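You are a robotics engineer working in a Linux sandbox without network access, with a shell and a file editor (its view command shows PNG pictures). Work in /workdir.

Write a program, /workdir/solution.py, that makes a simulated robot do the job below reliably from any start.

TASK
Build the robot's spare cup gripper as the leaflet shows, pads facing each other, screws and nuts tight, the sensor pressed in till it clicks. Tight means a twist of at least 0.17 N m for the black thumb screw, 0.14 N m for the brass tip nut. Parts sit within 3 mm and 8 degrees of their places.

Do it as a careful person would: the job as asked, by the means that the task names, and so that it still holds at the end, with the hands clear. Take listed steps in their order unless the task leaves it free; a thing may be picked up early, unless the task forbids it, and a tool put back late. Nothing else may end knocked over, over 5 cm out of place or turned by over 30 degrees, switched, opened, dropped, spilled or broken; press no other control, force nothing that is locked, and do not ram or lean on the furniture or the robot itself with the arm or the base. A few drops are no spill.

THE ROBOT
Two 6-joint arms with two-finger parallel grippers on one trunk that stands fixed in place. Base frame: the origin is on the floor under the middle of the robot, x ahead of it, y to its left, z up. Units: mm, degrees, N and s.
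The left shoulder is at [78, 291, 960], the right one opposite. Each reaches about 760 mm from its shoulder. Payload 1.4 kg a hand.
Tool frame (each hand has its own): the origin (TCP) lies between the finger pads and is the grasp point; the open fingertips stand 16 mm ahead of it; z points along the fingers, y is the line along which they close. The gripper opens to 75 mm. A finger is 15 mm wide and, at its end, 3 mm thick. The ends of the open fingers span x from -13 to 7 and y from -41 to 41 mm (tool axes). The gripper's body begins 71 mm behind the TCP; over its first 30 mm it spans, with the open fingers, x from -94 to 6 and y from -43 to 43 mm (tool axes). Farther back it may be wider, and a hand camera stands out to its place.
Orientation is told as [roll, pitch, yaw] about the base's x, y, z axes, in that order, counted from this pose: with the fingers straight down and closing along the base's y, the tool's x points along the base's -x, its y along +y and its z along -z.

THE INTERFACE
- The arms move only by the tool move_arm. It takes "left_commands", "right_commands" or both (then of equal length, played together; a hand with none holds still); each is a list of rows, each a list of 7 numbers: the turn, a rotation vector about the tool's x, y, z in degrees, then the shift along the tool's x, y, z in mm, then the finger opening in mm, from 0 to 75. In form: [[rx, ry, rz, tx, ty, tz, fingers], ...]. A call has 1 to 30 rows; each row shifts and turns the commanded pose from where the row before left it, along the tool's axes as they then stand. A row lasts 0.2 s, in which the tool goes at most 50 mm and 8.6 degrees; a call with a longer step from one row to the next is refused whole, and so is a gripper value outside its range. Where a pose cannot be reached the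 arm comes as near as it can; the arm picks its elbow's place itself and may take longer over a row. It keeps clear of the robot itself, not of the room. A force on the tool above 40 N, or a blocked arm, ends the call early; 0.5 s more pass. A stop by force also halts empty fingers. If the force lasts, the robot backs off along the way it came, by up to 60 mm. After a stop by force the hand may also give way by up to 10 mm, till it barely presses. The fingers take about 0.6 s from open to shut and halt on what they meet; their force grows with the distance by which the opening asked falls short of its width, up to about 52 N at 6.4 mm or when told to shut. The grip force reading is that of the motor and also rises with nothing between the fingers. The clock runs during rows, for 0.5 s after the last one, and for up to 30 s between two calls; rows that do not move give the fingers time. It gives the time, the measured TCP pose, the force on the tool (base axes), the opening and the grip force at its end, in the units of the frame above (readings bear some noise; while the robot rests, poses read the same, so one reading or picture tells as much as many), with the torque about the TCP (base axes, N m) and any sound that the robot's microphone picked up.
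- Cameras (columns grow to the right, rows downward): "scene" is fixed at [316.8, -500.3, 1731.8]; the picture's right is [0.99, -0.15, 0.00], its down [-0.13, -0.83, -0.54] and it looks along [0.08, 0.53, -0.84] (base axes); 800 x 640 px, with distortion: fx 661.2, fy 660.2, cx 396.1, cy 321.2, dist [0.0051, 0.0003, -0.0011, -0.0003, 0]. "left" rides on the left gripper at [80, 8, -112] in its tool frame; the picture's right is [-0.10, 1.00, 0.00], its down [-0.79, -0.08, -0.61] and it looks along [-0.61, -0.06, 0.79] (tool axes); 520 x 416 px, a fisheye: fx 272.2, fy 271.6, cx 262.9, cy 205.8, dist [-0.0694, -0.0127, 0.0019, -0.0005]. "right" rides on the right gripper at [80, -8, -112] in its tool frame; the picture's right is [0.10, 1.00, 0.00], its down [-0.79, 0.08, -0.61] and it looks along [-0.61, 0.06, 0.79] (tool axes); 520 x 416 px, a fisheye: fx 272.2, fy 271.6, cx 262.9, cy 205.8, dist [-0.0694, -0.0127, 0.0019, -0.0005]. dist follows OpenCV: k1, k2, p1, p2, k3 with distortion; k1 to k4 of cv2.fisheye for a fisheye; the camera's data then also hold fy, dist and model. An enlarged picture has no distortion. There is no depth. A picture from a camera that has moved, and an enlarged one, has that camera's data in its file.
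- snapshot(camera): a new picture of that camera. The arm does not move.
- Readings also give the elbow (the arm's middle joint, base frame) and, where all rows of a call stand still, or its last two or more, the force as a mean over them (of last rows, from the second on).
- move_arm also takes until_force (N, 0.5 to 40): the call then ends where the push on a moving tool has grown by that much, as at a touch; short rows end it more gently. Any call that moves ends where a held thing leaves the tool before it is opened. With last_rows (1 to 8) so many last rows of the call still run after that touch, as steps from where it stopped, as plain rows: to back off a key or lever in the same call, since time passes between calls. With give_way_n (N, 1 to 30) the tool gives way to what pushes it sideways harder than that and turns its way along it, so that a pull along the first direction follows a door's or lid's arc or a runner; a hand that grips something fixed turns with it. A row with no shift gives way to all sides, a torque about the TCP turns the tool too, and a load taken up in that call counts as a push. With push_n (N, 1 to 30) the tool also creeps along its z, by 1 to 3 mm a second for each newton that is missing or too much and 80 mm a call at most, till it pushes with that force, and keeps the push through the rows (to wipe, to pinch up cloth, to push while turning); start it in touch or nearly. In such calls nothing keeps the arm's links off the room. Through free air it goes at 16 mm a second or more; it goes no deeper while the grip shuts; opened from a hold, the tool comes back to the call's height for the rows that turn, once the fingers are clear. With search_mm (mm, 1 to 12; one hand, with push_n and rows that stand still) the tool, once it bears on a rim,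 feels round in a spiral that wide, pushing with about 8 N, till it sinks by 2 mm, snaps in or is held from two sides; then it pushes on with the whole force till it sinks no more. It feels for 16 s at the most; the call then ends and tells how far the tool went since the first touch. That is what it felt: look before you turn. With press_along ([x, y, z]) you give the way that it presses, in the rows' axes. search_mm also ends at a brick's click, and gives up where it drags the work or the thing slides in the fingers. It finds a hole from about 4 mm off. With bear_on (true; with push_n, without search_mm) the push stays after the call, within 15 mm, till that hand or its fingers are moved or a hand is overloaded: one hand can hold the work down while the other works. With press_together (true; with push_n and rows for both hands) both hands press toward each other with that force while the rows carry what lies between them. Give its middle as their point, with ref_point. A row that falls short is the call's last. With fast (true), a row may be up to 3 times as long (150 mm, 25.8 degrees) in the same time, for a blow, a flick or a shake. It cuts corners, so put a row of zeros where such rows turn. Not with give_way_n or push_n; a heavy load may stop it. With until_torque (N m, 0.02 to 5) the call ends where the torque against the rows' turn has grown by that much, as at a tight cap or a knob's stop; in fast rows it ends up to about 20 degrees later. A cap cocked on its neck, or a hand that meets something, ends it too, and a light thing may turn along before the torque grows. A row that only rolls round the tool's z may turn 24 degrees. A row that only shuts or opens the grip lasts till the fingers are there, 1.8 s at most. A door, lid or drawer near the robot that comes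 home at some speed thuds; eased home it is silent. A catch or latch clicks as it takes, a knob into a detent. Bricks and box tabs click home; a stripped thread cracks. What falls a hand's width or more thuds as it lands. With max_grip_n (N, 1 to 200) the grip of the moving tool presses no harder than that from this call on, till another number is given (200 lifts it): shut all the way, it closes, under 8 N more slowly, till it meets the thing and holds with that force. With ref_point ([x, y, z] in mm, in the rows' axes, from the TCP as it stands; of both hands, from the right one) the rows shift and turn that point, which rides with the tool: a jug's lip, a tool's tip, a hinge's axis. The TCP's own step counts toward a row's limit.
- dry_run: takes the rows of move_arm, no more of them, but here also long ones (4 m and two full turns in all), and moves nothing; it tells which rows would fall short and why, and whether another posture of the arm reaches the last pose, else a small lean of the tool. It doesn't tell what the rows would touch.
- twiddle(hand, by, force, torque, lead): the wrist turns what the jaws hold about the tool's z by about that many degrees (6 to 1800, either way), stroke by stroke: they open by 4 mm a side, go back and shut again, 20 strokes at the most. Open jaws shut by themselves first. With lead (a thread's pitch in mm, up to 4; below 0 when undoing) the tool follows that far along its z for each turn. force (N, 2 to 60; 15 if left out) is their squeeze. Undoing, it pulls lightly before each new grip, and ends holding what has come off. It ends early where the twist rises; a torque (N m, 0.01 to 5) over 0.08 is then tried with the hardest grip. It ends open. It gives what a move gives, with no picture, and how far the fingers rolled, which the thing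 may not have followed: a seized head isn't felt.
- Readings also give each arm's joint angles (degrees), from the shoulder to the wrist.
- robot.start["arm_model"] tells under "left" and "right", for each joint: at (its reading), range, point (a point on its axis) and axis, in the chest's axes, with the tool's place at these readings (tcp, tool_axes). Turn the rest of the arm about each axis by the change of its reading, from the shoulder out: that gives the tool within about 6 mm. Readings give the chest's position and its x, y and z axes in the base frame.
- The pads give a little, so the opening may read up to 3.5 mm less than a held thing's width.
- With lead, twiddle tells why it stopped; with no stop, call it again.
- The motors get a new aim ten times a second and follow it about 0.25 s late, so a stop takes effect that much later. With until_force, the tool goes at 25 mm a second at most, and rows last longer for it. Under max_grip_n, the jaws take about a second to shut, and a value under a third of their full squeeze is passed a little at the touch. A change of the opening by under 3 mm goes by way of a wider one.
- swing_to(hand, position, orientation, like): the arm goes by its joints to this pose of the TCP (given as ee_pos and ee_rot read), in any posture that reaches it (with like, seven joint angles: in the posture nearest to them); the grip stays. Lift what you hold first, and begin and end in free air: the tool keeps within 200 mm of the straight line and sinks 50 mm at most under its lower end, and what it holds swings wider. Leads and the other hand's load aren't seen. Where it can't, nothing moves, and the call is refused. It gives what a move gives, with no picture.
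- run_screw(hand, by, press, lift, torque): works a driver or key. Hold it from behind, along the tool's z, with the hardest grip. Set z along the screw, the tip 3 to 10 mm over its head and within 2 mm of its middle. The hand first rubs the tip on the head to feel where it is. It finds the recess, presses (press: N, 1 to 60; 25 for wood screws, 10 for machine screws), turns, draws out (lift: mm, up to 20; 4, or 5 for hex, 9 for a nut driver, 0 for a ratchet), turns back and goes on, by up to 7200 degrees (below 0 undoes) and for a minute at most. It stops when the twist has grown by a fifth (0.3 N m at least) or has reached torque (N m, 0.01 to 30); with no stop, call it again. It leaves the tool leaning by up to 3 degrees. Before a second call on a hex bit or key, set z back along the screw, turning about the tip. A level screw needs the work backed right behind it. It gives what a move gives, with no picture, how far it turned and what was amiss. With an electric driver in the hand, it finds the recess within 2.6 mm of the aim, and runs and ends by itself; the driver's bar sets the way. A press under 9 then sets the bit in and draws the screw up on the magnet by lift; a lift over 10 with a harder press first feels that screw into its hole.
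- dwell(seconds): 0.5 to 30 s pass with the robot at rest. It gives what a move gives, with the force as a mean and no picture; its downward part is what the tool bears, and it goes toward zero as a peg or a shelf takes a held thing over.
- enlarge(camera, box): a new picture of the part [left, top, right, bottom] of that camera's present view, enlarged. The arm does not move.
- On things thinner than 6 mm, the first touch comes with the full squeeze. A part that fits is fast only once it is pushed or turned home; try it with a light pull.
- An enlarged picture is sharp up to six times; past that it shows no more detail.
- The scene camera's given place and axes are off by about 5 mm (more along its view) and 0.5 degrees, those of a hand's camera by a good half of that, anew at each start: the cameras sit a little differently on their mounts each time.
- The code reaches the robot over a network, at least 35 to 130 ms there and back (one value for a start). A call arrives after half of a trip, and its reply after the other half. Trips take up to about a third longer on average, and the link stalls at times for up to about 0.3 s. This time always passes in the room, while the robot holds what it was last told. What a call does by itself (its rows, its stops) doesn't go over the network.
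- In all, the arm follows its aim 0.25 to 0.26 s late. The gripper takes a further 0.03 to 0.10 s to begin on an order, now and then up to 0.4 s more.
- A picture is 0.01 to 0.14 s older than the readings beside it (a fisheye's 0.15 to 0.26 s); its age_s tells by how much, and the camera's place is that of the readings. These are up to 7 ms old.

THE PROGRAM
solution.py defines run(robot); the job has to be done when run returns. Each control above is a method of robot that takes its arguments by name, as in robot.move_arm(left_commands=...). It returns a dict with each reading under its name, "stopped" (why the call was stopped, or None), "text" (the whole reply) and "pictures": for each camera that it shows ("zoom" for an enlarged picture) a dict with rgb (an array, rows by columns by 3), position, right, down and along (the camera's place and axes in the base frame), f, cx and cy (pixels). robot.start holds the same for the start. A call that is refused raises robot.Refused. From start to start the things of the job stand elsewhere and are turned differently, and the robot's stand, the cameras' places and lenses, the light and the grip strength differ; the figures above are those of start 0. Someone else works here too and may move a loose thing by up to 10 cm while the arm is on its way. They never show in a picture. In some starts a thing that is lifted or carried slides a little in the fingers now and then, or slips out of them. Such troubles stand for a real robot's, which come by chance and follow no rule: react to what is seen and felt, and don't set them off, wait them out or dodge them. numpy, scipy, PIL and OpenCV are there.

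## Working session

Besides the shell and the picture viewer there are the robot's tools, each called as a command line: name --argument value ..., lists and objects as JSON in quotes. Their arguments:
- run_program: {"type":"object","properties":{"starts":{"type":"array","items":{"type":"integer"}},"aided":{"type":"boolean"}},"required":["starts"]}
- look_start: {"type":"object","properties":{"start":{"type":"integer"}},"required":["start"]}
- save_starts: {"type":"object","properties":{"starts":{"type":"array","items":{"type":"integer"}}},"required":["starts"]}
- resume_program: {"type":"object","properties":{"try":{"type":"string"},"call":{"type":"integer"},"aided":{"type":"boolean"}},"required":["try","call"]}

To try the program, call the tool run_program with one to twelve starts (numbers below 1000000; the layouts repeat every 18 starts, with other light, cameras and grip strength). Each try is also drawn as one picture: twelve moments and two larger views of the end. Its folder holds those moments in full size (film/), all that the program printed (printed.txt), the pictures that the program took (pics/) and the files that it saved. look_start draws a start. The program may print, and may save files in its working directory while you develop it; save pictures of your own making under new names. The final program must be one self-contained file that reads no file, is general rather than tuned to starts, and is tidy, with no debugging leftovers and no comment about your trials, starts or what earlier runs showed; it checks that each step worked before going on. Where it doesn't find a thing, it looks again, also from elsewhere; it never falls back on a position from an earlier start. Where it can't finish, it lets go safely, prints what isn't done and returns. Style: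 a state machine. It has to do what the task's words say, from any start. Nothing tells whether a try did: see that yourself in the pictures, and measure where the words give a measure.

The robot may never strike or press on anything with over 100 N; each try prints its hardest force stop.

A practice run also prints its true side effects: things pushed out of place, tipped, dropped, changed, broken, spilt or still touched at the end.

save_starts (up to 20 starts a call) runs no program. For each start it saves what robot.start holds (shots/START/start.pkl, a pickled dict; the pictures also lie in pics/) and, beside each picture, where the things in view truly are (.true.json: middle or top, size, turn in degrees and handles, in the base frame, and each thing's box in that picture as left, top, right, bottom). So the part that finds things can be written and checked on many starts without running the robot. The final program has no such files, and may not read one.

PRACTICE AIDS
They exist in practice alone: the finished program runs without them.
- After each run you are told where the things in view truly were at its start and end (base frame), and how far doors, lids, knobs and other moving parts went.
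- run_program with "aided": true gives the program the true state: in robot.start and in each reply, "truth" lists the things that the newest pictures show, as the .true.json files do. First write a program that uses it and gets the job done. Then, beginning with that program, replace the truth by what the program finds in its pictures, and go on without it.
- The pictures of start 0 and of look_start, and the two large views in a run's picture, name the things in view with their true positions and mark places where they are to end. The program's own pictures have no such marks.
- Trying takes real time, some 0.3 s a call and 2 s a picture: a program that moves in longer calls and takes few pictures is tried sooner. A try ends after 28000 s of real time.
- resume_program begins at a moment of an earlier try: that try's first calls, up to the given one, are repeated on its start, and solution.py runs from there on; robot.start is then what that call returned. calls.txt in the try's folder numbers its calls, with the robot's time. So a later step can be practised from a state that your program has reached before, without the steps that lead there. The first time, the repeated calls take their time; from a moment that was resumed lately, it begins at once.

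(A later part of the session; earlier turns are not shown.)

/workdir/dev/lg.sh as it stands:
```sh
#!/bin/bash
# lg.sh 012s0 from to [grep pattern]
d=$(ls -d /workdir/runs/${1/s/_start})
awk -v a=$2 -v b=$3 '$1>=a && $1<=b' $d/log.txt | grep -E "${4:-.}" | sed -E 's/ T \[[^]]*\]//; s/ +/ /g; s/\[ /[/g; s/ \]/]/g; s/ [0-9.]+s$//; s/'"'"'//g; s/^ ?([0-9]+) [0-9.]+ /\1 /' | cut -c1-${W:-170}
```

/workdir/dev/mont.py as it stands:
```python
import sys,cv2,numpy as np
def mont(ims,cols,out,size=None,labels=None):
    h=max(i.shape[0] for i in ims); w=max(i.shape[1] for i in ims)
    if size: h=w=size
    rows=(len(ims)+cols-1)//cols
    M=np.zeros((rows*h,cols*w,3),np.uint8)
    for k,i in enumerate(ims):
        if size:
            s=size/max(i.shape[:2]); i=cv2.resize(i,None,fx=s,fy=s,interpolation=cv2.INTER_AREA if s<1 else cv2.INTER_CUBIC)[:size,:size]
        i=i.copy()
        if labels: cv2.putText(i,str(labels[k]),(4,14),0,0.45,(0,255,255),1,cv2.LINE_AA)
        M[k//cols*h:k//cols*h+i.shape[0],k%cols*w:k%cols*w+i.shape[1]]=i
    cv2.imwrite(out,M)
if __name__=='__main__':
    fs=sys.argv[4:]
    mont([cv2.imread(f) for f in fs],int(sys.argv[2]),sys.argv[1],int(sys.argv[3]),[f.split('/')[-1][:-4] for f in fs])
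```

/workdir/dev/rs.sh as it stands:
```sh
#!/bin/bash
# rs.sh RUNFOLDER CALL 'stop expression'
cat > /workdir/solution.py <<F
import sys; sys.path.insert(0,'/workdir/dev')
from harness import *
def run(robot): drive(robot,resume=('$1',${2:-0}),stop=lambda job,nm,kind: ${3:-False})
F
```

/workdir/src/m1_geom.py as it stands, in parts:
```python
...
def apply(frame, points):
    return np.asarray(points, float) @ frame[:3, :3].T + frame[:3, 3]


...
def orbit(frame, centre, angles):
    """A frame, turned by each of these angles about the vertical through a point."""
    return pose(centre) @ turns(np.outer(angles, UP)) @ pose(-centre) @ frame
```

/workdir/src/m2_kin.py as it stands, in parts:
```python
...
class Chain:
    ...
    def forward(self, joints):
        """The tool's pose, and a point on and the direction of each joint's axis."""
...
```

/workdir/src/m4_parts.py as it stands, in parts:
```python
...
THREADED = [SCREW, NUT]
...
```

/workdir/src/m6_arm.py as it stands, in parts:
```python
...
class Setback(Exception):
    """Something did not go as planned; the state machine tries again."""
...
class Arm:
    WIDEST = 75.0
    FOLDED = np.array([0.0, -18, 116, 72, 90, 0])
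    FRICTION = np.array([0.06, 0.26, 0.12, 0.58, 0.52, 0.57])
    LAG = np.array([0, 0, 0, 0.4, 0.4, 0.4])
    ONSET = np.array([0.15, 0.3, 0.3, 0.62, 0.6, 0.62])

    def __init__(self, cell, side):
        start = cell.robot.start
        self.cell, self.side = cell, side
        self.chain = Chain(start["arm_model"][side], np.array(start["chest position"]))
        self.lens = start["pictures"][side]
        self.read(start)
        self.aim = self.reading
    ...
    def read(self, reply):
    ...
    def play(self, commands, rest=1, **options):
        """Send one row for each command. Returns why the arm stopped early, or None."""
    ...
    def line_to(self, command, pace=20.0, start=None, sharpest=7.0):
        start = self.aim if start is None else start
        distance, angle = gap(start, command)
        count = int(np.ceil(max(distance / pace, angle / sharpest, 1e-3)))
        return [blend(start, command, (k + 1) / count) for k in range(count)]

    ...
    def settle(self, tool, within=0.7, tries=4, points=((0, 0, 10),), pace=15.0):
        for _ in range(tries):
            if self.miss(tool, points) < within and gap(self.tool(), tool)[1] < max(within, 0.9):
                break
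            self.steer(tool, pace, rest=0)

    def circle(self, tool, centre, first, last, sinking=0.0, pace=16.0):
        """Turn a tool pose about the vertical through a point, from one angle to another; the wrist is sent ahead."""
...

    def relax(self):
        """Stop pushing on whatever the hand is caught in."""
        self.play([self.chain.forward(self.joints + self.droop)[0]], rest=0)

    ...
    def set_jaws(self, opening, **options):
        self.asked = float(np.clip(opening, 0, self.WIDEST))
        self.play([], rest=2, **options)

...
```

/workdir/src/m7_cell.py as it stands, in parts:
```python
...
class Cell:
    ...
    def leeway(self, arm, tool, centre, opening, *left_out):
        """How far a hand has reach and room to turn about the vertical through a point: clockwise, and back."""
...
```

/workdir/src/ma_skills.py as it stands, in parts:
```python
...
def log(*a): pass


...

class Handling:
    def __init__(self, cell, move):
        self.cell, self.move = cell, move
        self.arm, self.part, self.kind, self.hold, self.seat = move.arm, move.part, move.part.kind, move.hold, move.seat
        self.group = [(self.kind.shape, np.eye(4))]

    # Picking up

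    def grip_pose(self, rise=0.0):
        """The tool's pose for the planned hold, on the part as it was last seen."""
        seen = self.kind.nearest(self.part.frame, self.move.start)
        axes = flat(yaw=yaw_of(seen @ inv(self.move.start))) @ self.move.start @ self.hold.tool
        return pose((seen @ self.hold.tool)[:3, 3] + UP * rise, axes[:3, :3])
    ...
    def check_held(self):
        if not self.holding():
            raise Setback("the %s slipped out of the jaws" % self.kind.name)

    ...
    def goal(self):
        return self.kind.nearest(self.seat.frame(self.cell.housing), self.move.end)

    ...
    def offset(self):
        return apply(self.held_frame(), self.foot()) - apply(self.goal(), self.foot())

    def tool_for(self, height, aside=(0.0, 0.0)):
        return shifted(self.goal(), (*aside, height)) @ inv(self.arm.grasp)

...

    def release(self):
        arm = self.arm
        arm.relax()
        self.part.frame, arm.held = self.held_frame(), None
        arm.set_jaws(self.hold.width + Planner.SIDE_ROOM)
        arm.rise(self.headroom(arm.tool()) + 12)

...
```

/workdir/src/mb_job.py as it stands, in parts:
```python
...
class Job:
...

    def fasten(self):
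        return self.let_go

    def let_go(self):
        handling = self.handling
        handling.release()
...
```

```bash
cd /workdir && W=200 dev/lg.sh 023s104 0 900 "EXP|topped|ound|rror|PLAN|DIP|SETB"
```

```text
293 PLAN thumb screw left cost 3.5 lean 10.000000000000028 True
322 DIP 0 14 [0.91 0.66 9.17 -0.02 0.43 0.14] [-0.7 -0.6 0.3]
325 EXP down F [4.7 2.2 10.8] Tz 0.08 [(826.0, -146.0, 0)] 22.3
325 EXP 120.0 36.0
327 EXP turn F [0.1 0.2 0.5] Tz 0.06 [(826.0, 94.0, 0)] 22.3
331 EXP grip 0.0 F [2.1 0.3 -0.2] Tz -0.03 [(826.0, 101.0, 0)] 22.9
333 EXP turn F [0.6 1. -1.9] Tz 0.06 [(825.0, -53.0, 0)] 22.9
337 EXP grip 0.2 F [0.8 0.8 0.6] Tz -0.01 [(825.0, -53.0, 0)] 22.9
339 EXP turn F [2.6 1.7 -4.9] Tz 0.02 [(825.0, 152.0, 0)] 22.9
343 EXP grip 0.4 F [1.9 0.3 -0.5] Tz -0.06 [(825.0, 152.0, 0)] 22.7
345 EXP turn F [1. 1.7 -2.6] Tz 0.08 [(824.0, -3.0, 0)] 22.7
349 EXP grip 0.6 F [0.9 0.7 0.5] Tz -0.01 [(824.0, 0.0, 0)] 23.0
351 EXP turn F [1.7 0.9 -2.8] Tz 0.03 [(824.0, -156.0, 0)] 23.0
355 EXP grip 0.8 F [1. 0.1 -0.4] Tz -0.02 [(824.0, -136.0, 0)] 22.9
357 EXP turn F [2.3 1. -2.2] Tz 0.03 [(824.0, 67.0, 0)] 22.9
361 EXP grip 0.3 F [-2.5 -0.6 0.7] Tz -0.04 [(824.0, 68.0, 0)] 22.9
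363 EXP turn F [0.9 1.9 -2.4] Tz 0.01 [(823.0, -88.0, 0)] 22.9
367 EXP grip 0.3 F [2.2 0.6 0.1] Tz -0.03 [(823.0, -88.0, 0)] 23.0
369 EXP turn F [1.6 1.5 -5.1] Tz 0.09 [(823.0, 117.0, 0)] 23.0
373 EXP grip 0.3 F [1.2 0.6 0.3] Tz -0.03 [(823.0, 117.0, 0)] 22.9
375 EXP turn F [2.5 1. -4.1] Tz 0.08 [(822.0, -39.0, 0)] 22.9
379 EXP grip 0.3 F [3.7 0.7 0.1] Tz -0.04 [(822.0, -39.0, 0)] 22.9
381 EXP turn F [1.7 0.4 -3.8] Tz 0.07 [(822.0, 166.0, 0)] 23.0
387 EXP grip 0.3 F [0.7 1.2 0.1] Tz 0.05 [(822.0, 166.0, 0)] 23.2
389 EXP turn F [-0.6 1.9 -6.7] Tz 0.04 [(821.0, 11.0, 0)] 23.2
393 EXP grip 0.3 F [2.1 0.2 0.1] Tz -0.03 [(821.0, 11.0, 0)] 22.9
395 EXP turn F [1.7 1.5 -4.2] Tz 0.07 [(821.0, -144.0, 0)] 22.9
399 EXP grip 0.3 F [0.2 -0.2 0.2] Tz -0.03 [(821.0, -144.0, 0)] 23.0
401 EXP turn F [3.3 1.9 -3.8] Tz 0.02 [(821.0, 62.0, 0)] 23.0
407 EXP grip 0.3 F [1.6 1.3 2.7] Tz 0.02 [(821.0, 62.0, 0)] 23.0
409 EXP turn F [2.4 1.1 -3.4] Tz 0.03 [(820.0, -93.0, 0)] 23.0
413 EXP grip 0.3 F [0.3 0.1 0.7] Tz 0.02 [(820.0, -93.0, 0)] 22.9
415 EXP turn F [1. 0. -0.6] Tz 0.12 [(820.0, -172.0, 0)] 23.0
419 EXP grip 0.3 F [0.6 -0.3 -0.5] Tz -0.02 [(820.0, -172.0, 0)] 23.0
421 EXP turn F [2.2 0.1 -2.2] Tz 0.15 [(820.0, -175.0, 0)] 23.0
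425 EXP grip 0.3 F [1.8 1.1 0.7] Tz -0.04 [(820.0, -175.0, 0)] 23.2
427 EXP turn F [2. 0.1 -0.4] Tz 0.1 [(820.0, -175.0, 0)] 23.2
431 EXP grip 0.3 F [-0.5 -1.1 -0.1] Tz -0.01 [(820.0, -175.0, 0)] 23.2
433 EXP turn F [1.5 0.7 -1.1] Tz 0.09 [(820.0, -175.0, 0)] 23.2
437 EXP grip 0.3 F [1.1 -0.3 -0.1] Tz -0.01 [(820.0, -175.0, 0)] 23.0
439 EXP turn F [2.3 0.8 -1.6] Tz 0.11 [(820.0, -176.0, 0)] 23.0
443 EXP grip 0.3 F [1.2 0.3 0.2] Tz 0.02 [(820.0, -176.0, 0)] 22.9
445 EXP turn F [2.3 0.8 -1.5] Tz 0.13 [(820.0, -177.0, 0)] 23.0
449 EXP grip 0.3 F [-3.3 -2. 0.2] Tz -0.01 [(820.0, -177.0, 0)] 22.9
451 EXP turn F [2.8 2.1 -1.9] Tz 0.14 [(820.0, -177.0, 0)] 23.0
455 EXP grip 0.3 F [0.5 0. 0.3] Tz -0.01 [(820.0, -177.0, 0)] 23.2
457 EXP turn F [1.4 0.5 0.6] Tz 0.08 [(820.0, -177.0, 0)] 23.0
461 EXP grip 0.3 F [0.2 -0.4 -0.4] Tz -0.06 [(820.0, -177.0, 0)] 23.2
466 EXP grip 16 F [0.8 0.8 1.7] Tz -0.05 [(820.0, -177.0, 0)] 22.9
468 EXP t F [1. -1.1 -0.2] Tz 0.16 [(820.0, -178.0, 0)] 22.9
470 EXP t F [1.3 -0.6 1.8] Tz 0.14 [(820.0, -178.0, 0)] 23.0
472 EXP t F [2. 0.1 -1.7] Tz 0.19 [(820.0, -178.0, 0)] 22.9
474 EXP t F [1. 0.6 0.2] Tz 0.1 [(820.0, -178.0, 0)] 22.9
476 EXP t F [0.5 -0.3 1.3] Tz 0.17 [(820.0, -178.0, 0)] 22.9
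478 EXP t F [2.3 -1.3 0.1] Tz 0.21 [(820.0, -178.0, 0)] 22.9
483 EXP grip 25 F [0.6 -0.6 1.9] Tz 0.01 [(820.0, -178.0, 0)] 22.7
485 EXP t F [0.6 -1.4 0.5] Tz 0.28 [(820.0, -179.0, 0)] 22.7
487 EXP t F [1.6 -0.5 -0.7] Tz 0.24 [(820.0, -180.0, 0)] 22.7
489 EXP t F [0.8 -1.3 0.5] Tz 0.22 [(820.0, 180.0, 0)] 22.9
491 EXP t F [3.1 -0.2 0.1] Tz 0.29 [(820.0, 179.0, 0)] 22.7
493 EXP t F [0.4 -1.1 -1.] Tz 0.21 [(820.0, 179.0, 0)] 22.7
495 EXP t F [2.1 -0.1 -2.9] Tz 0.19 [(820.0, 179.0, 0)] 22.7
500 EXP grip 200 F [-2.6 0.3 -0.4] Tz -0.03 [(820.0, 179.0, 0)] 22.3
502 EXP t F [2.3 -1.7 0.6] Tz 0.28 [(820.0, 176.0, 0)] 22.3
504 EXP t F [2.3 0.7 -0.6] Tz 0.26 [(820.0, 173.0, 0)] 22.3
506 EXP t F [1.8 -1.7 -0.3] Tz 0.31 [(820.0, 169.0, 0)] 22.3
508 EXP t F [1.4 -0.6 -0.4] Tz 0.41 [(820.0, 166.0, 0)] 22.3
510 EXP t F [1.3 -1.1 -0.7] Tz 0.45 [(820.0, 162.0, 0)] 22.3
512 EXP t F [-0.1 -0.4 0.5] Tz 0.47 [(820.0, 159.0, 0)] 22.3
```

```bash
cd /workdir && grep -n "EXP" runs/023_start104/log.txt | sed -n '1,8p' | cut -c1-40; W=200 dev/lg.sh 023s104 331 345; python - <<'E'
p='/workdir/src/m6_arm.py'; s=open(p).read()
s=s.replace('''    LAG = np.array([0, 0, 0, 0.4, 0.4, 0.4])
''','''    LAG = np.array([0, 0, 0, 0.3, 0.3, 0.3])
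    STIFFNESS = np.array([3.0, 7, 6, 0.16, 0.15, 0.11])
''')
s=s.replace('''    def relax(self):
''','''    def press(self, joints, force):
        """Send the soft joints as far past these angles as it takes to push down with this force."""
        tool, points, axes = self.chain.forward(joints)
        moments = (axes * np.cross(apply(tool, (0, 0, 10)) - points, -UP * force)).sum(1) / 1000
        return self.play(self.line_to(self.chain.forward(joints + self.droop + moments / self.STIFFNESS)[0], 3.0))

    def relax(self):
''')
open(p,'w').write(s)
p='/workdir/src/ma_skills.py'; s=open(p).read()
s=s.replace('''    def release(self):
''','''    # Fastening

    def wind(self):
        """Turn a screw or nut down, stroke by stroke, till the jaws slip on it: their squeeze sets the twist."""
        arm, wide = self.arm, self.hold.width + 9
        ahead, back = self.cell.leeway(arm, self.move.end @ self.hold.tool, self.goal()[:3, 3], wide - 1)
        arm.set_jaws(0, max_grip_n=self.SQUEEZE)
        height, start, twists = self.offset()[2], 0.0, []
        for stroke in range(int(14 * 360 / (ahead + back))):
            sinking = min(height, self.PITCH * (start + ahead) / 360)
            arm.circle(self.tool_for(height - 0.5), self.goal()[:3, 3], start, -ahead, sinking)
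            height, start = height - sinking, back
            twists.append(arm.torque[2])
            log('WIND', stroke, height, arm.torque, arm.force)
            if min(twists[-2:]) > 0.2 and stroke:
                return
            arm.set_jaws(wide, max_grip_n=200)
            arm.grasp = inv(self.hold.tool)
            arm.circle(self.tool_for(height), self.goal()[:3, 3], -ahead, back)
            arm.settle(orbit(self.tool_for(height), self.goal()[:3, 3], [back])[0], 1.5, 2)
            arm.set_jaws(0, max_grip_n=self.SQUEEZE)
            self.check_held()
        raise Setback("the %s does not get tight" % self.kind.name)

    def click_in(self):
        arm, joints = self.arm, self.arm.joints
        self.cell.heard = ""
        for force in (6, 10, 14, 18, 22, 26, 30, 34):
            arm.press(joints, force)
            log('PRESS', force, self.offset(), arm.force, arm.joints - joints, self.cell.heard)
            if "click" in self.cell.heard:
                return
        raise Setback("the %s does not click" % self.kind.name)

    def release(self):
''').replace('''class Handling:
''','''class Handling:
    PITCH = 1.0
    SQUEEZE = 32

''')
open(p,'w').write(s)
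p='/workdir/src/mb_job.py'; s=open(p).read()
s=s.replace('''    def fasten(self):
        return self.let_go
''','''    def fasten(self):
        handling = self.handling
        handling.wind() if handling.kind in THREADED else handling.click_in()
        return self.let_go
''')
open(p,'w').write(s)
E
ls runs/023_start104/ck*
```

```text
54: 325  305.0 EXP down F [ 4.7  2.2 10.
55: 325  305.0 EXP 120.0 36.0
57: 327  307.9 EXP turn F [0.1 0.2 0.5] 
61: 331  314.4 EXP grip 0.0 F [ 2.1  0.3
63: 333  317.7 EXP turn F [ 0.6  1.  -1.
67: 337  323.5 EXP grip 0.2 F [0.8 0.8 0
69: 339  326.8 EXP turn F [ 2.6  1.7 -4.
73: 343  332.8 EXP grip 0.4 F [ 1.9  0.3
331 EXP grip 0.0 F [2.1 0.3 -0.2] Tz -0.03 [(826.0, 101.0, 0)] 22.9
332 l 13 circle<exp [376.4 370.6 852.3] F [0.6 1. -1.9] op 22.9 12.0 {fast: True} 
333 EXP turn F [0.6 1. -1.9] Tz 0.06 [(825.0, -53.0, 0)] 22.9
334 l 2 set_jaws<exp [377.3 370.3 853.2] F [1.7 0.6 -0.3] op 31.9 0.0 {max_grip_n: 200} 
335 l 13 circle<exp [376. 379.1 848.6] F [2.9 1.1 -0.3] op 31.9 0.0 {fast: True} 
336 l 2 set_jaws<exp [376.4 378.4 848.8] F [0.8 0.8 0.6] op 22.9 13.9 {max_grip_n: 10} 
337 EXP grip 0.2 F [0.8 0.8 0.6] Tz -0.01 [(825.0, -53.0, 0)] 22.9
338 l 13 circle<exp [376.5 370.1 851.8] F [2.6 1.7 -4.9] op 22.9 13.9 {fast: True} 
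339 EXP turn F [2.6 1.7 -4.9] Tz 0.02 [(825.0, 152.0, 0)] 22.9
340 l 2 set_jaws<exp [378. 369.7 853.7] F [-0.9 0.1 -0.8] op 31.9 0.1 {max_grip_n: 200} 
341 l 13 circle<exp [376.2 377.4 847.8] F [2.2 0.7 0.] op 31.9 0.0 {fast: True} 
342 l 2 set_jaws<exp [375.8 377.8 847.7] F [1.9 0.3 -0.5] op 22.7 14.6 {max_grip_n: 10} 
343 EXP grip 0.4 F [1.9 0.3 -0.5] Tz -0.06 [(825.0, 152.0, 0)] 22.7
344 l 13 circle<exp [377. 370.6 851.] F [1. 1.7 -2.6] op 22.7 14.1 {fast: True} 
345 EXP turn F [1. 1.7 -2.6] Tz 0.08 [(824.0, -3.0, 0)] 22.7
runs/023_start104/ck_293_0.0.pkl
runs/023_start104/ck_311_292.2.pkl
runs/023_start104/ck_323_303.5.pkl
```

```bash
cd /workdir && dev/rs.sh 018_start104 293 "False"
```

```text
(no output)
```

resume_program --try "018_start104" --call 293 --aided true

```text
start 104: the program ran to its end; ended at 1017 s after 548 calls; force stops 0; side effects: gripper sensor is still touched; picture: runs/024_start104/film.png
truly, at the start (base frame, mm): brass pinion middle [375.0, 558.0, 745.0], turned 25.0 degrees; blue cover middle [40.0, 576.0, 755.0], turned -51.0 degrees; jaw rack middle [152.0, 675.0, 786.0], turned -91.0 degrees; steel dowel middle [326.0, 227.0, 759.0], turned -41.0 degrees; white finger middle [200.0, 363.0, 768.0], turned 106.0 degrees; orange pad middle [569.0, 255.0, 762.0], turned 23.0 degrees; grey tip plate middle [499.0, 416.0, 744.0], turned 36.0 degrees; jaw rack middle [345.0, 603.0, 786.0], turned 45.0 degrees; steel dowel middle [364.0, 194.0, 759.0], turned -41.0 degrees; white finger middle [495.0, 259.0, 768.0], turned -36.0 degrees; orange pad middle [598.0, 210.0, 762.0], turned -143.0 degrees; grey tip plate middle [263.0, 336.0, 744.0], turned 22.0 degrees; cup sensor middle [559.0, 404.0,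 750.0], turned 53.0 degrees; black thumb screw middle [585.0, 320.0, 758.0], turned -54.0 degrees; brass tip nut middle [484.0, 361.0, 747.0], turned -48.0 degrees; black thumb screw middle [651.0, 338.0, 758.0], turned 101.0 degrees
truly, at the end (base frame, mm): brass pinion middle [304.0, 445.0, 805.0], turned 45.0 degrees; blue cover middle [304.0, 445.0, 813.0], turned 135.0 degrees; jaw rack middle [316.0, 426.0, 846.0], turned -45.0 degrees; steel dowel middle [353.0, 373.0, 813.0], turned -123.0 degrees; white finger middle [200.0, 363.0, 768.0], turned 106.0 degrees; orange pad middle [569.0, 255.0, 762.0], turned 23.0 degrees; grey tip plate middle [499.0, 416.0, 744.0], turned 36.0 degrees; jaw rack middle [292.0, 464.0, 846.0], turned 135.0 degrees; steel dowel middle [255.0, 519.0, 813.0], turned 46.0 degrees; white finger middle [495.0, 259.0, 768.0], turned -36.0 degrees; orange pad middle [598.0, 210.0, 762.0], turned -143.0 degrees; grey tip plate middle [263.0, 336.0, 744.0], turned 22.0 degrees; cup sensor middle [304.0, 445.0, 820.0], turned -53.0 degrees; black thumb screw middle [376.0, 373.0, 820.0], turned -139.0 degrees; brass tip nut middle [484.0, 361.0, 747.0], turned -48.0 degrees; black thumb screw middle [232.0, 518.0, 820.0], turned 63.0 degrees
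Setback: the sensor does not click
seated 8 real 625
```

```bash
cd /workdir && W=200 dev/lg.sh 024s104 0 1900 "WIND|PRESS|topped|ound|rror|PLAN|DIP|SETB|SEATED|SUNK|centre "
```

```text
322 DIP 0 14 [0.22 0.04 8.67 -0.14 -0.04 -0.05] [-1.2 0.3 0.5]
323 SUNK [-0.01 -0.1 6.64] [-0.5 1.8 0.2]
325 WIND 0 6.782130971008057 [-0.08 0. 0.07] [-2.7 0.4 1.]
329 WIND 1 6.648797637674723 [-0.16 0.12 0.08] [-1.7 0.3 0.5]
335 WIND 2 6.515464304341389 [-0.12 0.16 0.05] [-1.1 -0.3 0.3]
339 WIND 3 6.382130971008055 [-0.02 0.25 0.05] [-0.1 -0.5 2.3]
343 WIND 4 6.248797637674722 [0.08 0.14 0.07] [-1.6 -1.5 3.7]
347 WIND 5 6.115464304341388 [0.02 0.29 0.07] [-0.3 -0.5 1.1]
352 WIND 6 5.982130971008054 [0.13 0.13 0.06] [-1.3 -1.5 3.3]
356 WIND 7 5.84879763767472 [0.14 0.13 0.07] [-0.6 -1.3 2.8]
361 WIND 8 5.715464304341387 [-0.15 0.25 0.05] [-0.4 0.3 0.8]
365 WIND 9 5.582130971008053 [-0.04 0.2 0.09] [-0.4 -1.2 1.7]
370 WIND 10 5.448797637674719 [-0.02 -0.04 0.] [-1.6 0.1 3.4]
375 WIND 11 5.315464304341385 [0.05 0.16 0.04] [-1. -1.1 0.7]
380 WIND 12 5.182130971008052 [0.04 0.02 0.03] [-2.3 -0.5 1.8]
384 WIND 13 5.048797637674718 [-0.05 0.27 0.03] [-0.3 -0.1 2.7]
388 WIND 14 4.915464304341384 [0.01 0.01 0.08] [-1.5 -0.1 2.1]
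392 WIND 15 4.78213097100805 [-0.13 0.26 0.06] [0.6 0.6 3.7]
397 WIND 16 4.648797637674717 [-0.02 0.23 0.05] [-0.4 -0.3 0.8]
402 WIND 17 4.515464304341383 [0. 0.21 0.06] [1.2 -0.1 2.2]
406 WIND 18 4.382130971008049 [0.06 0.1 0.02] [-0.6 -0.3 0.7]
411 WIND 19 4.248797637674715 [0. 0.01 0.05] [-1.8 -0.2 4.9]
417 WIND 20 4.115464304341382 [-0.02 0.03 0.04] [-1.8 -0.6 0.3]
421 WIND 21 3.9821309710080484 [0.07 0.15 0.02] [-0.9 -1.6 1.5]
425 WIND 22 3.848797637674715 [-0.02 0.04 -0.01] [-1.8 -0.7 2.4]
429 WIND 23 3.7154643043413818 [0.02 -0.04 -0.01] [-1.8 -1.8 0.7]
434 WIND 24 3.5821309710080484 [0.01 0.04 0.03] [-1.6 -1.4 1.7]
438 WIND 25 3.448797637674715 [-0.11 0.26 0.02] [-0.8 -0.2 3.7]
443 WIND 26 3.315464304341382 [-0.03 0.04 0.02] [-2. -0.4 2.]
447 WIND 27 3.1821309710080485 [-0.08 0.22 0.06] [-1.5 0. 3.6]
453 WIND 28 3.0487976376747152 [0.02 -0.06 0.02] [-2.3 -0.9 3.9]
459 WIND 29 2.915464304341382 [-0.14 0.1 0.04] [-0.5 0. 1.3]
464 WIND 30 2.7821309710080486 [-0.05 0.03 0.] [-1.3 -0.8 0.]
469 WIND 31 2.6487976376747153 [-0.02 0.22 0.] [-0.9 -1.4 1.3]
475 WIND 32 2.515464304341382 [-0.06 0.24 0.08] [-0.7 -1. 1.3]
481 WIND 33 2.3821309710080487 [-0.09 0.31 0.05] [-0.2 0. 3.1]
487 WIND 34 2.2487976376747154 [-0.02 0.28 0.05] [-1. -0.6 0.4]
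492 WIND 35 2.115464304341382 [0.04 0.14 0.02] [-0.1 -0.6 -0.1]
498 WIND 36 1.9821309710080488 [0.03 0.1 0.03] [-0.1 -1.2 -0.6]
504 WIND 37 1.8487976376747155 [-0.12 0.27 0.01] [0.1 -0.8 2.4]
510 WIND 38 1.7154643043413822 [0.04 -0.16 0.04] [-2.1 -0.6 2.2]
516 WIND 39 1.582130971008049 [-0.08 0.34 0.05] [-0.3 0.9 0.6]
522 WIND 40 1.4487976376747156 [0. 0.05 0.06] [0.3 0.5 2.6]
528 WIND 41 1.3154643043413823 [-0.08 0.25 0.07] [0. -0.3 1.5]
534 WIND 42 1.182130971008049 [0.04 0.16 0.07] [-1.1 -2.2 1.5]
540 WIND 43 1.0487976376747157 [-0.18 0.14 0.06] [-0.7 1.4 0.9]
546 WIND 44 0.9154643043413824 [0. 0.19 0.05] [0.3 0.1 1.]
552 WIND 45 0.7821309710080491 [0.09 0.11 0.31] [-0.9 -1.4 -0.3]
558 WIND 46 0.6487976376747158 [0.01 0.06 0.23] [-0.5 -3. -0.3]
563 SEATED thumb screw 0.62 [-0.08 -0.35 0.1 -0.43 0.39 -0.61]
563 PLAN thumb screw left cost 7.6 lean 30.0 True
610 l 7 sink<enter [220.1 529.5 863.7] F [-1.2 -1.2 5.4] op 22.3 59.4 {until_force: 16} stopped in row 7 (left hand): the force on the tool changed by as much as was asked; the commanded pose now lies
612 DIP 0 14 [-1.41 4.24 14.08 -0.15 -0.01 0.89] [-1.2 -1.2 5.4]
620 l 5 sink<enter [223.4 523.1 863.4] F [-1.4 -0.8 5.3] op 22.3 58.9 {until_force: 16} stopped in row 5 (left hand): the force on the tool changed by as much as was asked; the commanded pose now lies
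622 DIP 1 14 [0.06 -2.9 14.1 0.06 -0.18 0.] [-1.4 -0.8 5.3]
637 DIP 2 14 [-0.13 0.01 9.4 0.11 -0.07 -0.05] [0.2 -0.7 1.1]
638 SUNK [0.82 -0.42 7.04] [-0.1 0. -0.3]
640 WIND 0 5.7281585652052245 [-0.23 0.13 0.04] [-1.1 0.6 3.6]
645 WIND 1 5.5614918985385575 [-0.15 0.15 0.09] [-0.2 -0.3 4.2]
649 WIND 2 5.394825231871891 [-0.21 0.15 0.06] [-0.6 0.1 3.]
654 WIND 3 5.228158565205224 [-0.15 0.12 0.06] [-0.8 -1.1 2.4]
659 WIND 4 5.061491898538557 [-0.07 0.06 0.04] [-0.8 -0.3 3.7]
664 WIND 5 4.89482523187189 [-0.28 0.17 0.05] [0. 1. 2.7]
668 WIND 6 4.728158565205223 [-0.16 0.18 0.03] [0.7 0.1 4.9]
672 WIND 7 4.561491898538556 [-0.2 0.21 0.08] [0.8 0.1 3.6]
678 WIND 8 4.394825231871889 [-0.23 0.13 0.07] [0.4 0.8 4.2]
682 WIND 9 4.228158565205222 [-0.2 0.19 0.06] [0.1 0.9 2.7]
686 WIND 10 4.061491898538555 [-0.24 0.22 0.09] [1.1 -0.9 0.2]
690 WIND 11 3.8948252318718883 [-0.16 0.12 0.06] [-0.5 -0.1 4.6]
694 WIND 12 3.728158565205222 [-0.14 0.02 0.06] [-0.8 -0.2 -0.2]
698 WIND 13 3.5614918985385553 [-0.18 0.06 0.08] [-2.2 0.5 4.3]
702 WIND 14 3.394825231871889 [-0.21 0.09 0.02] [-0.6 1.9 7.6]
706 WIND 15 3.2281585652052223 [-0.06 0.08 0.05] [-0.3 -2.1 1.7]
710 WIND 16 3.0614918985385557 [-0.28 0.13 0.08] [-1.1 0.6 2.2]
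714 WIND 17 2.8948252318718892 [-0.24 0.07 0.03] [-0.6 0.5 4.2]
718 WIND 18 2.7281585652052227 [-0.2 0.18 0.06] [-0.5 0.2 5.5]
722 WIND 19 2.561491898538556 [-0.14 0.14 0.07] [0.3 0.7 3.1]
727 WIND 20 2.3948252318718897 [-0.2 0.14 0.07] [-0.1 -0.1 1.3]
731 WIND 21 2.228158565205223 [-0.15 0.11 0.06] [-1.5 0.6 6.7]
737 WIND 22 2.0614918985385566 [-0.16 0.13 0.04] [-0.1 -0.8 -0.1]
741 WIND 23 1.89482523187189 [-0.14 0.19 0.05] [-2. 0.1 6.1]
746 WIND 24 1.7281585652052232 [-0.17 0.15 0.06] [-0.4 -0.6 3.8]
751 WIND 25 1.5614918985385564 [-0.22 0.13 0.06] [-1. 0.2 3.8]
755 WIND 26 1.3948252318718897 [-0.18 0.14 0.04] [-1.4 -0.1 4.1]
759 WIND 27 1.228158565205223 [-0.21 0.14 0.07] [-0.5 0. 2.2]
764 WIND 28 1.0614918985385562 [-0.16 0.1 0.07] [-0.3 -0.9 2.8]
768 WIND 29 0.8948252318718896 [-0.13 0.08 0.07] [-1.4 -1. 4.7]
772 WIND 30 0.7281585652052229 [-0.15 0.12 0.06] [0.3 0.5 4.]
776 WIND 31 0.5614918985385563 [-0.16 0.16 0.06] [0.5 -0.5 1.9]
780 WIND 32 0.39482523187188967 [-0.28 0.19 0.05] [-1. -0.2 4.8]
784 WIND 33 0.228158565205223 [-0.16 0.11 0.05] [-0.1 -0.7 1.3]
788 WIND 34 0.061491898538556355 [-0.1 0.13 0.08] [-0.5 -0.6 1.7]
792 WIND 35 0.0 [-0.26 0.2 0.05] [-0.5 1.3 1.8]
797 WIND 36 0.0 [-0.14 0.09 0.24] [-1.1 -0.8 2.3]
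802 WIND 37 0.0 [-0.11 0.14 0.41] [-0.1 -0.5 -0.4]
807 SEATED thumb screw 0.67 [0.17 0.1 0.1 0.06 -0.2 -0.69]
807 PLAN sensor left cost 2.3 lean 10.000000000000028 True
832 DIP 0 5 [-0.08 0.13 0.21 -0.13 0.31 -0.03] [3.1 1.8 6.1]
833 SUNK [-0.06 0.15 0.28] [0.4 -0.4 6.2]
834 PRESS 6 [1.54 0.27 -0.72] [-2.6 -0.7 5.7] [-0.03 0.23 -0.18 -0.21 -0.24 -0.03] 
835 PRESS 10 [1.94 0.09 -1.06] [-1.3 -0.5 10.3] [-0.01 0.03 0.11 -0.59 -0.31 -0.02] 
836 PRESS 14 [1.99 -0.06 -1.33] [-3.4 -1. 12.3] [-0.01 0.27 -0.11 -0.39 -0.36 -0.02] 
837 PRESS 18 [2.35 -0.15 -1.75] [-0.9 -0.1 17.6] [0.01 0.18 0.07 -0.67 -0.41 -0.] 
838 PRESS 22 [2.88 0.09 -1.84] [-0.9 0.3 20.8] [-0.06 0.32 -0.13 -0.59 -0.51 0.03] 
839 PRESS 26 [3.18 0.29 -2.34] [-3.6 -1.8 23.5] [-0.07 0.44 -0.19 -0.65 -0.51 0.02] 
840 PRESS 30 [3.58 -0.51 -2.84] [0.5 1.2 30.5] [0.09 -0.21 0.7 -1.59 -0.56 -0.04] 
841 PRESS 34 [3.77 -0.08 -3.22] [-2.9 -0.7 31.5] [-0.02 0.03 0.47 -1.48 -0.63 -0.05] 
841 SETBACK the sensor does not click
```

```bash
cd /workdir && W=260 dev/lg.sh 024s104 822 836; grep -v "fit \|STATE" runs/024_start104/log.txt | sed -E 's/.*op [0-9.]+ [0-9.]+ (\{[^}]*\})? *//' | grep -v "^ *[0-9]" | sort | uniq -c | sort -rn | head; OMP_NUM_THREADS=1 python dev/sf.py 024s104 4 400 r824:832
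```

```text
822 l 1 settle<travel [303.6 450. 853.2] F [-1.3 -1.9 0.4] op 20.3 58.6 
824 fit housing sight_work<sight [(l, 823)] score 0.84 n 267 d [-1.38 1.99 0.06 0.24 0.1 -0.09]
824 fit sensor sight_held<sight [(l, 823), (s, 824)] score 0.59 n 177 d [-0.14 0.04 -0.01 0.32 -0.9 0.11]
824 grasp change [0.36 0.05 0.07 -0.06 -0.96 -0.11]
825 l 3 settle<bring [304.1 452.2 841.4] F [-1.1 -0.9 0.5] op 20.3 58.1 
827 fit housing sight_work<sight [(l, 826)] score 0.84 n 249 d [0.87 -0.84 -1.04 0.15 0. -0.05]
827 fit sensor sight_held<sight [(l, 826), (s, 827)] score 0.63 n 175 d [0.29 0.02 -0.76 -0.14 0.02 -0.07]
827 grasp change [-0.43 -0.02 0.69 0.11 0.05 0.09]
827 align [0.13 1.06 7.07] [0. 0.03 -0.28]
828 l 1 settle<bring [305. 451.4 840.7] F [1.2 1.1 -0.5] op 20.3 59.6 
829 l 1 settle<bring [303.9 450.9 841.] F [-0.8 0.2 -0.5] op 20.3 58.5 
830 l 6 sink<enter [304.1 450.7 834.6] F [3.1 1.8 6.1] op 20.3 59.0 {until_force: 16} heard: snap
832 fit housing sight_work<sight [(l, 831)] score 0.84 n 242 d [0.07 -0.81 0.18 -0.1 0.02 -0.04]
832 fit sensor sight_held<sight [(l, 831), (s, 832)] score 0.65 n 172 d [-0.26 -0.07 0.09 -0.02 0.31 -0.04]
832 grasp change [0.2 -0.02 -0.05 -0.06 0.31 0.03]
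832 DIP 0 5 [-0.08 0.13 0.21 -0.13 0.31 -0.03] [3.1 1.8 6.1]
833 l 2 sink<insert [304.1 450.7 834.7] F [0.4 -0.4 6.2] op 20.3 59.0 {until_force: 16} 
833 SUNK [-0.06 0.15 0.28] [0.4 -0.4 6.2]
833 STATE fasten sensor real 612
834 l 5 press<click_in [305.6 450.9 833.7] F [-2.6 -0.7 5.7] op 20.3 59.1 
834 PRESS 6 [1.54 0.27 -0.72] [-2.6 -0.7 5.7] [-0.03 0.23 -0.18 -0.21 -0.24 -0.03] 
835 l 4 press<click_in [305.9 450.7 833.4] F [-1.3 -0.5 10.3] op 20.3 59.1 
835 PRESS 10 [1.94 0.09 -1.06] [-1.3 -0.5 10.3] [-0.01 0.03 0.11 -0.59 -0.31 -0.02] 
836 l 4 press<click_in [306. 450.6 833.1] F [-3.4 -1. 12.3] op 20.3 59.1 
836 PRESS 14 [1.99 -0.06 -1.33] [-3.4 -1. 12.3] [-0.01 0.27 -0.11 -0.39 -0.36 -0.02] 
    503 
      1 stopped in row 7 (left hand): the force on the tool changed by as much as was asked; the commanded pose now lies on the row's line, as far along as the tool got
      1 stopped in row 5 (left hand): the force on the tool changed by as much as was asked; the commanded pose now lies on the row's line, as far along as the tool got
      1 heard: snap
```

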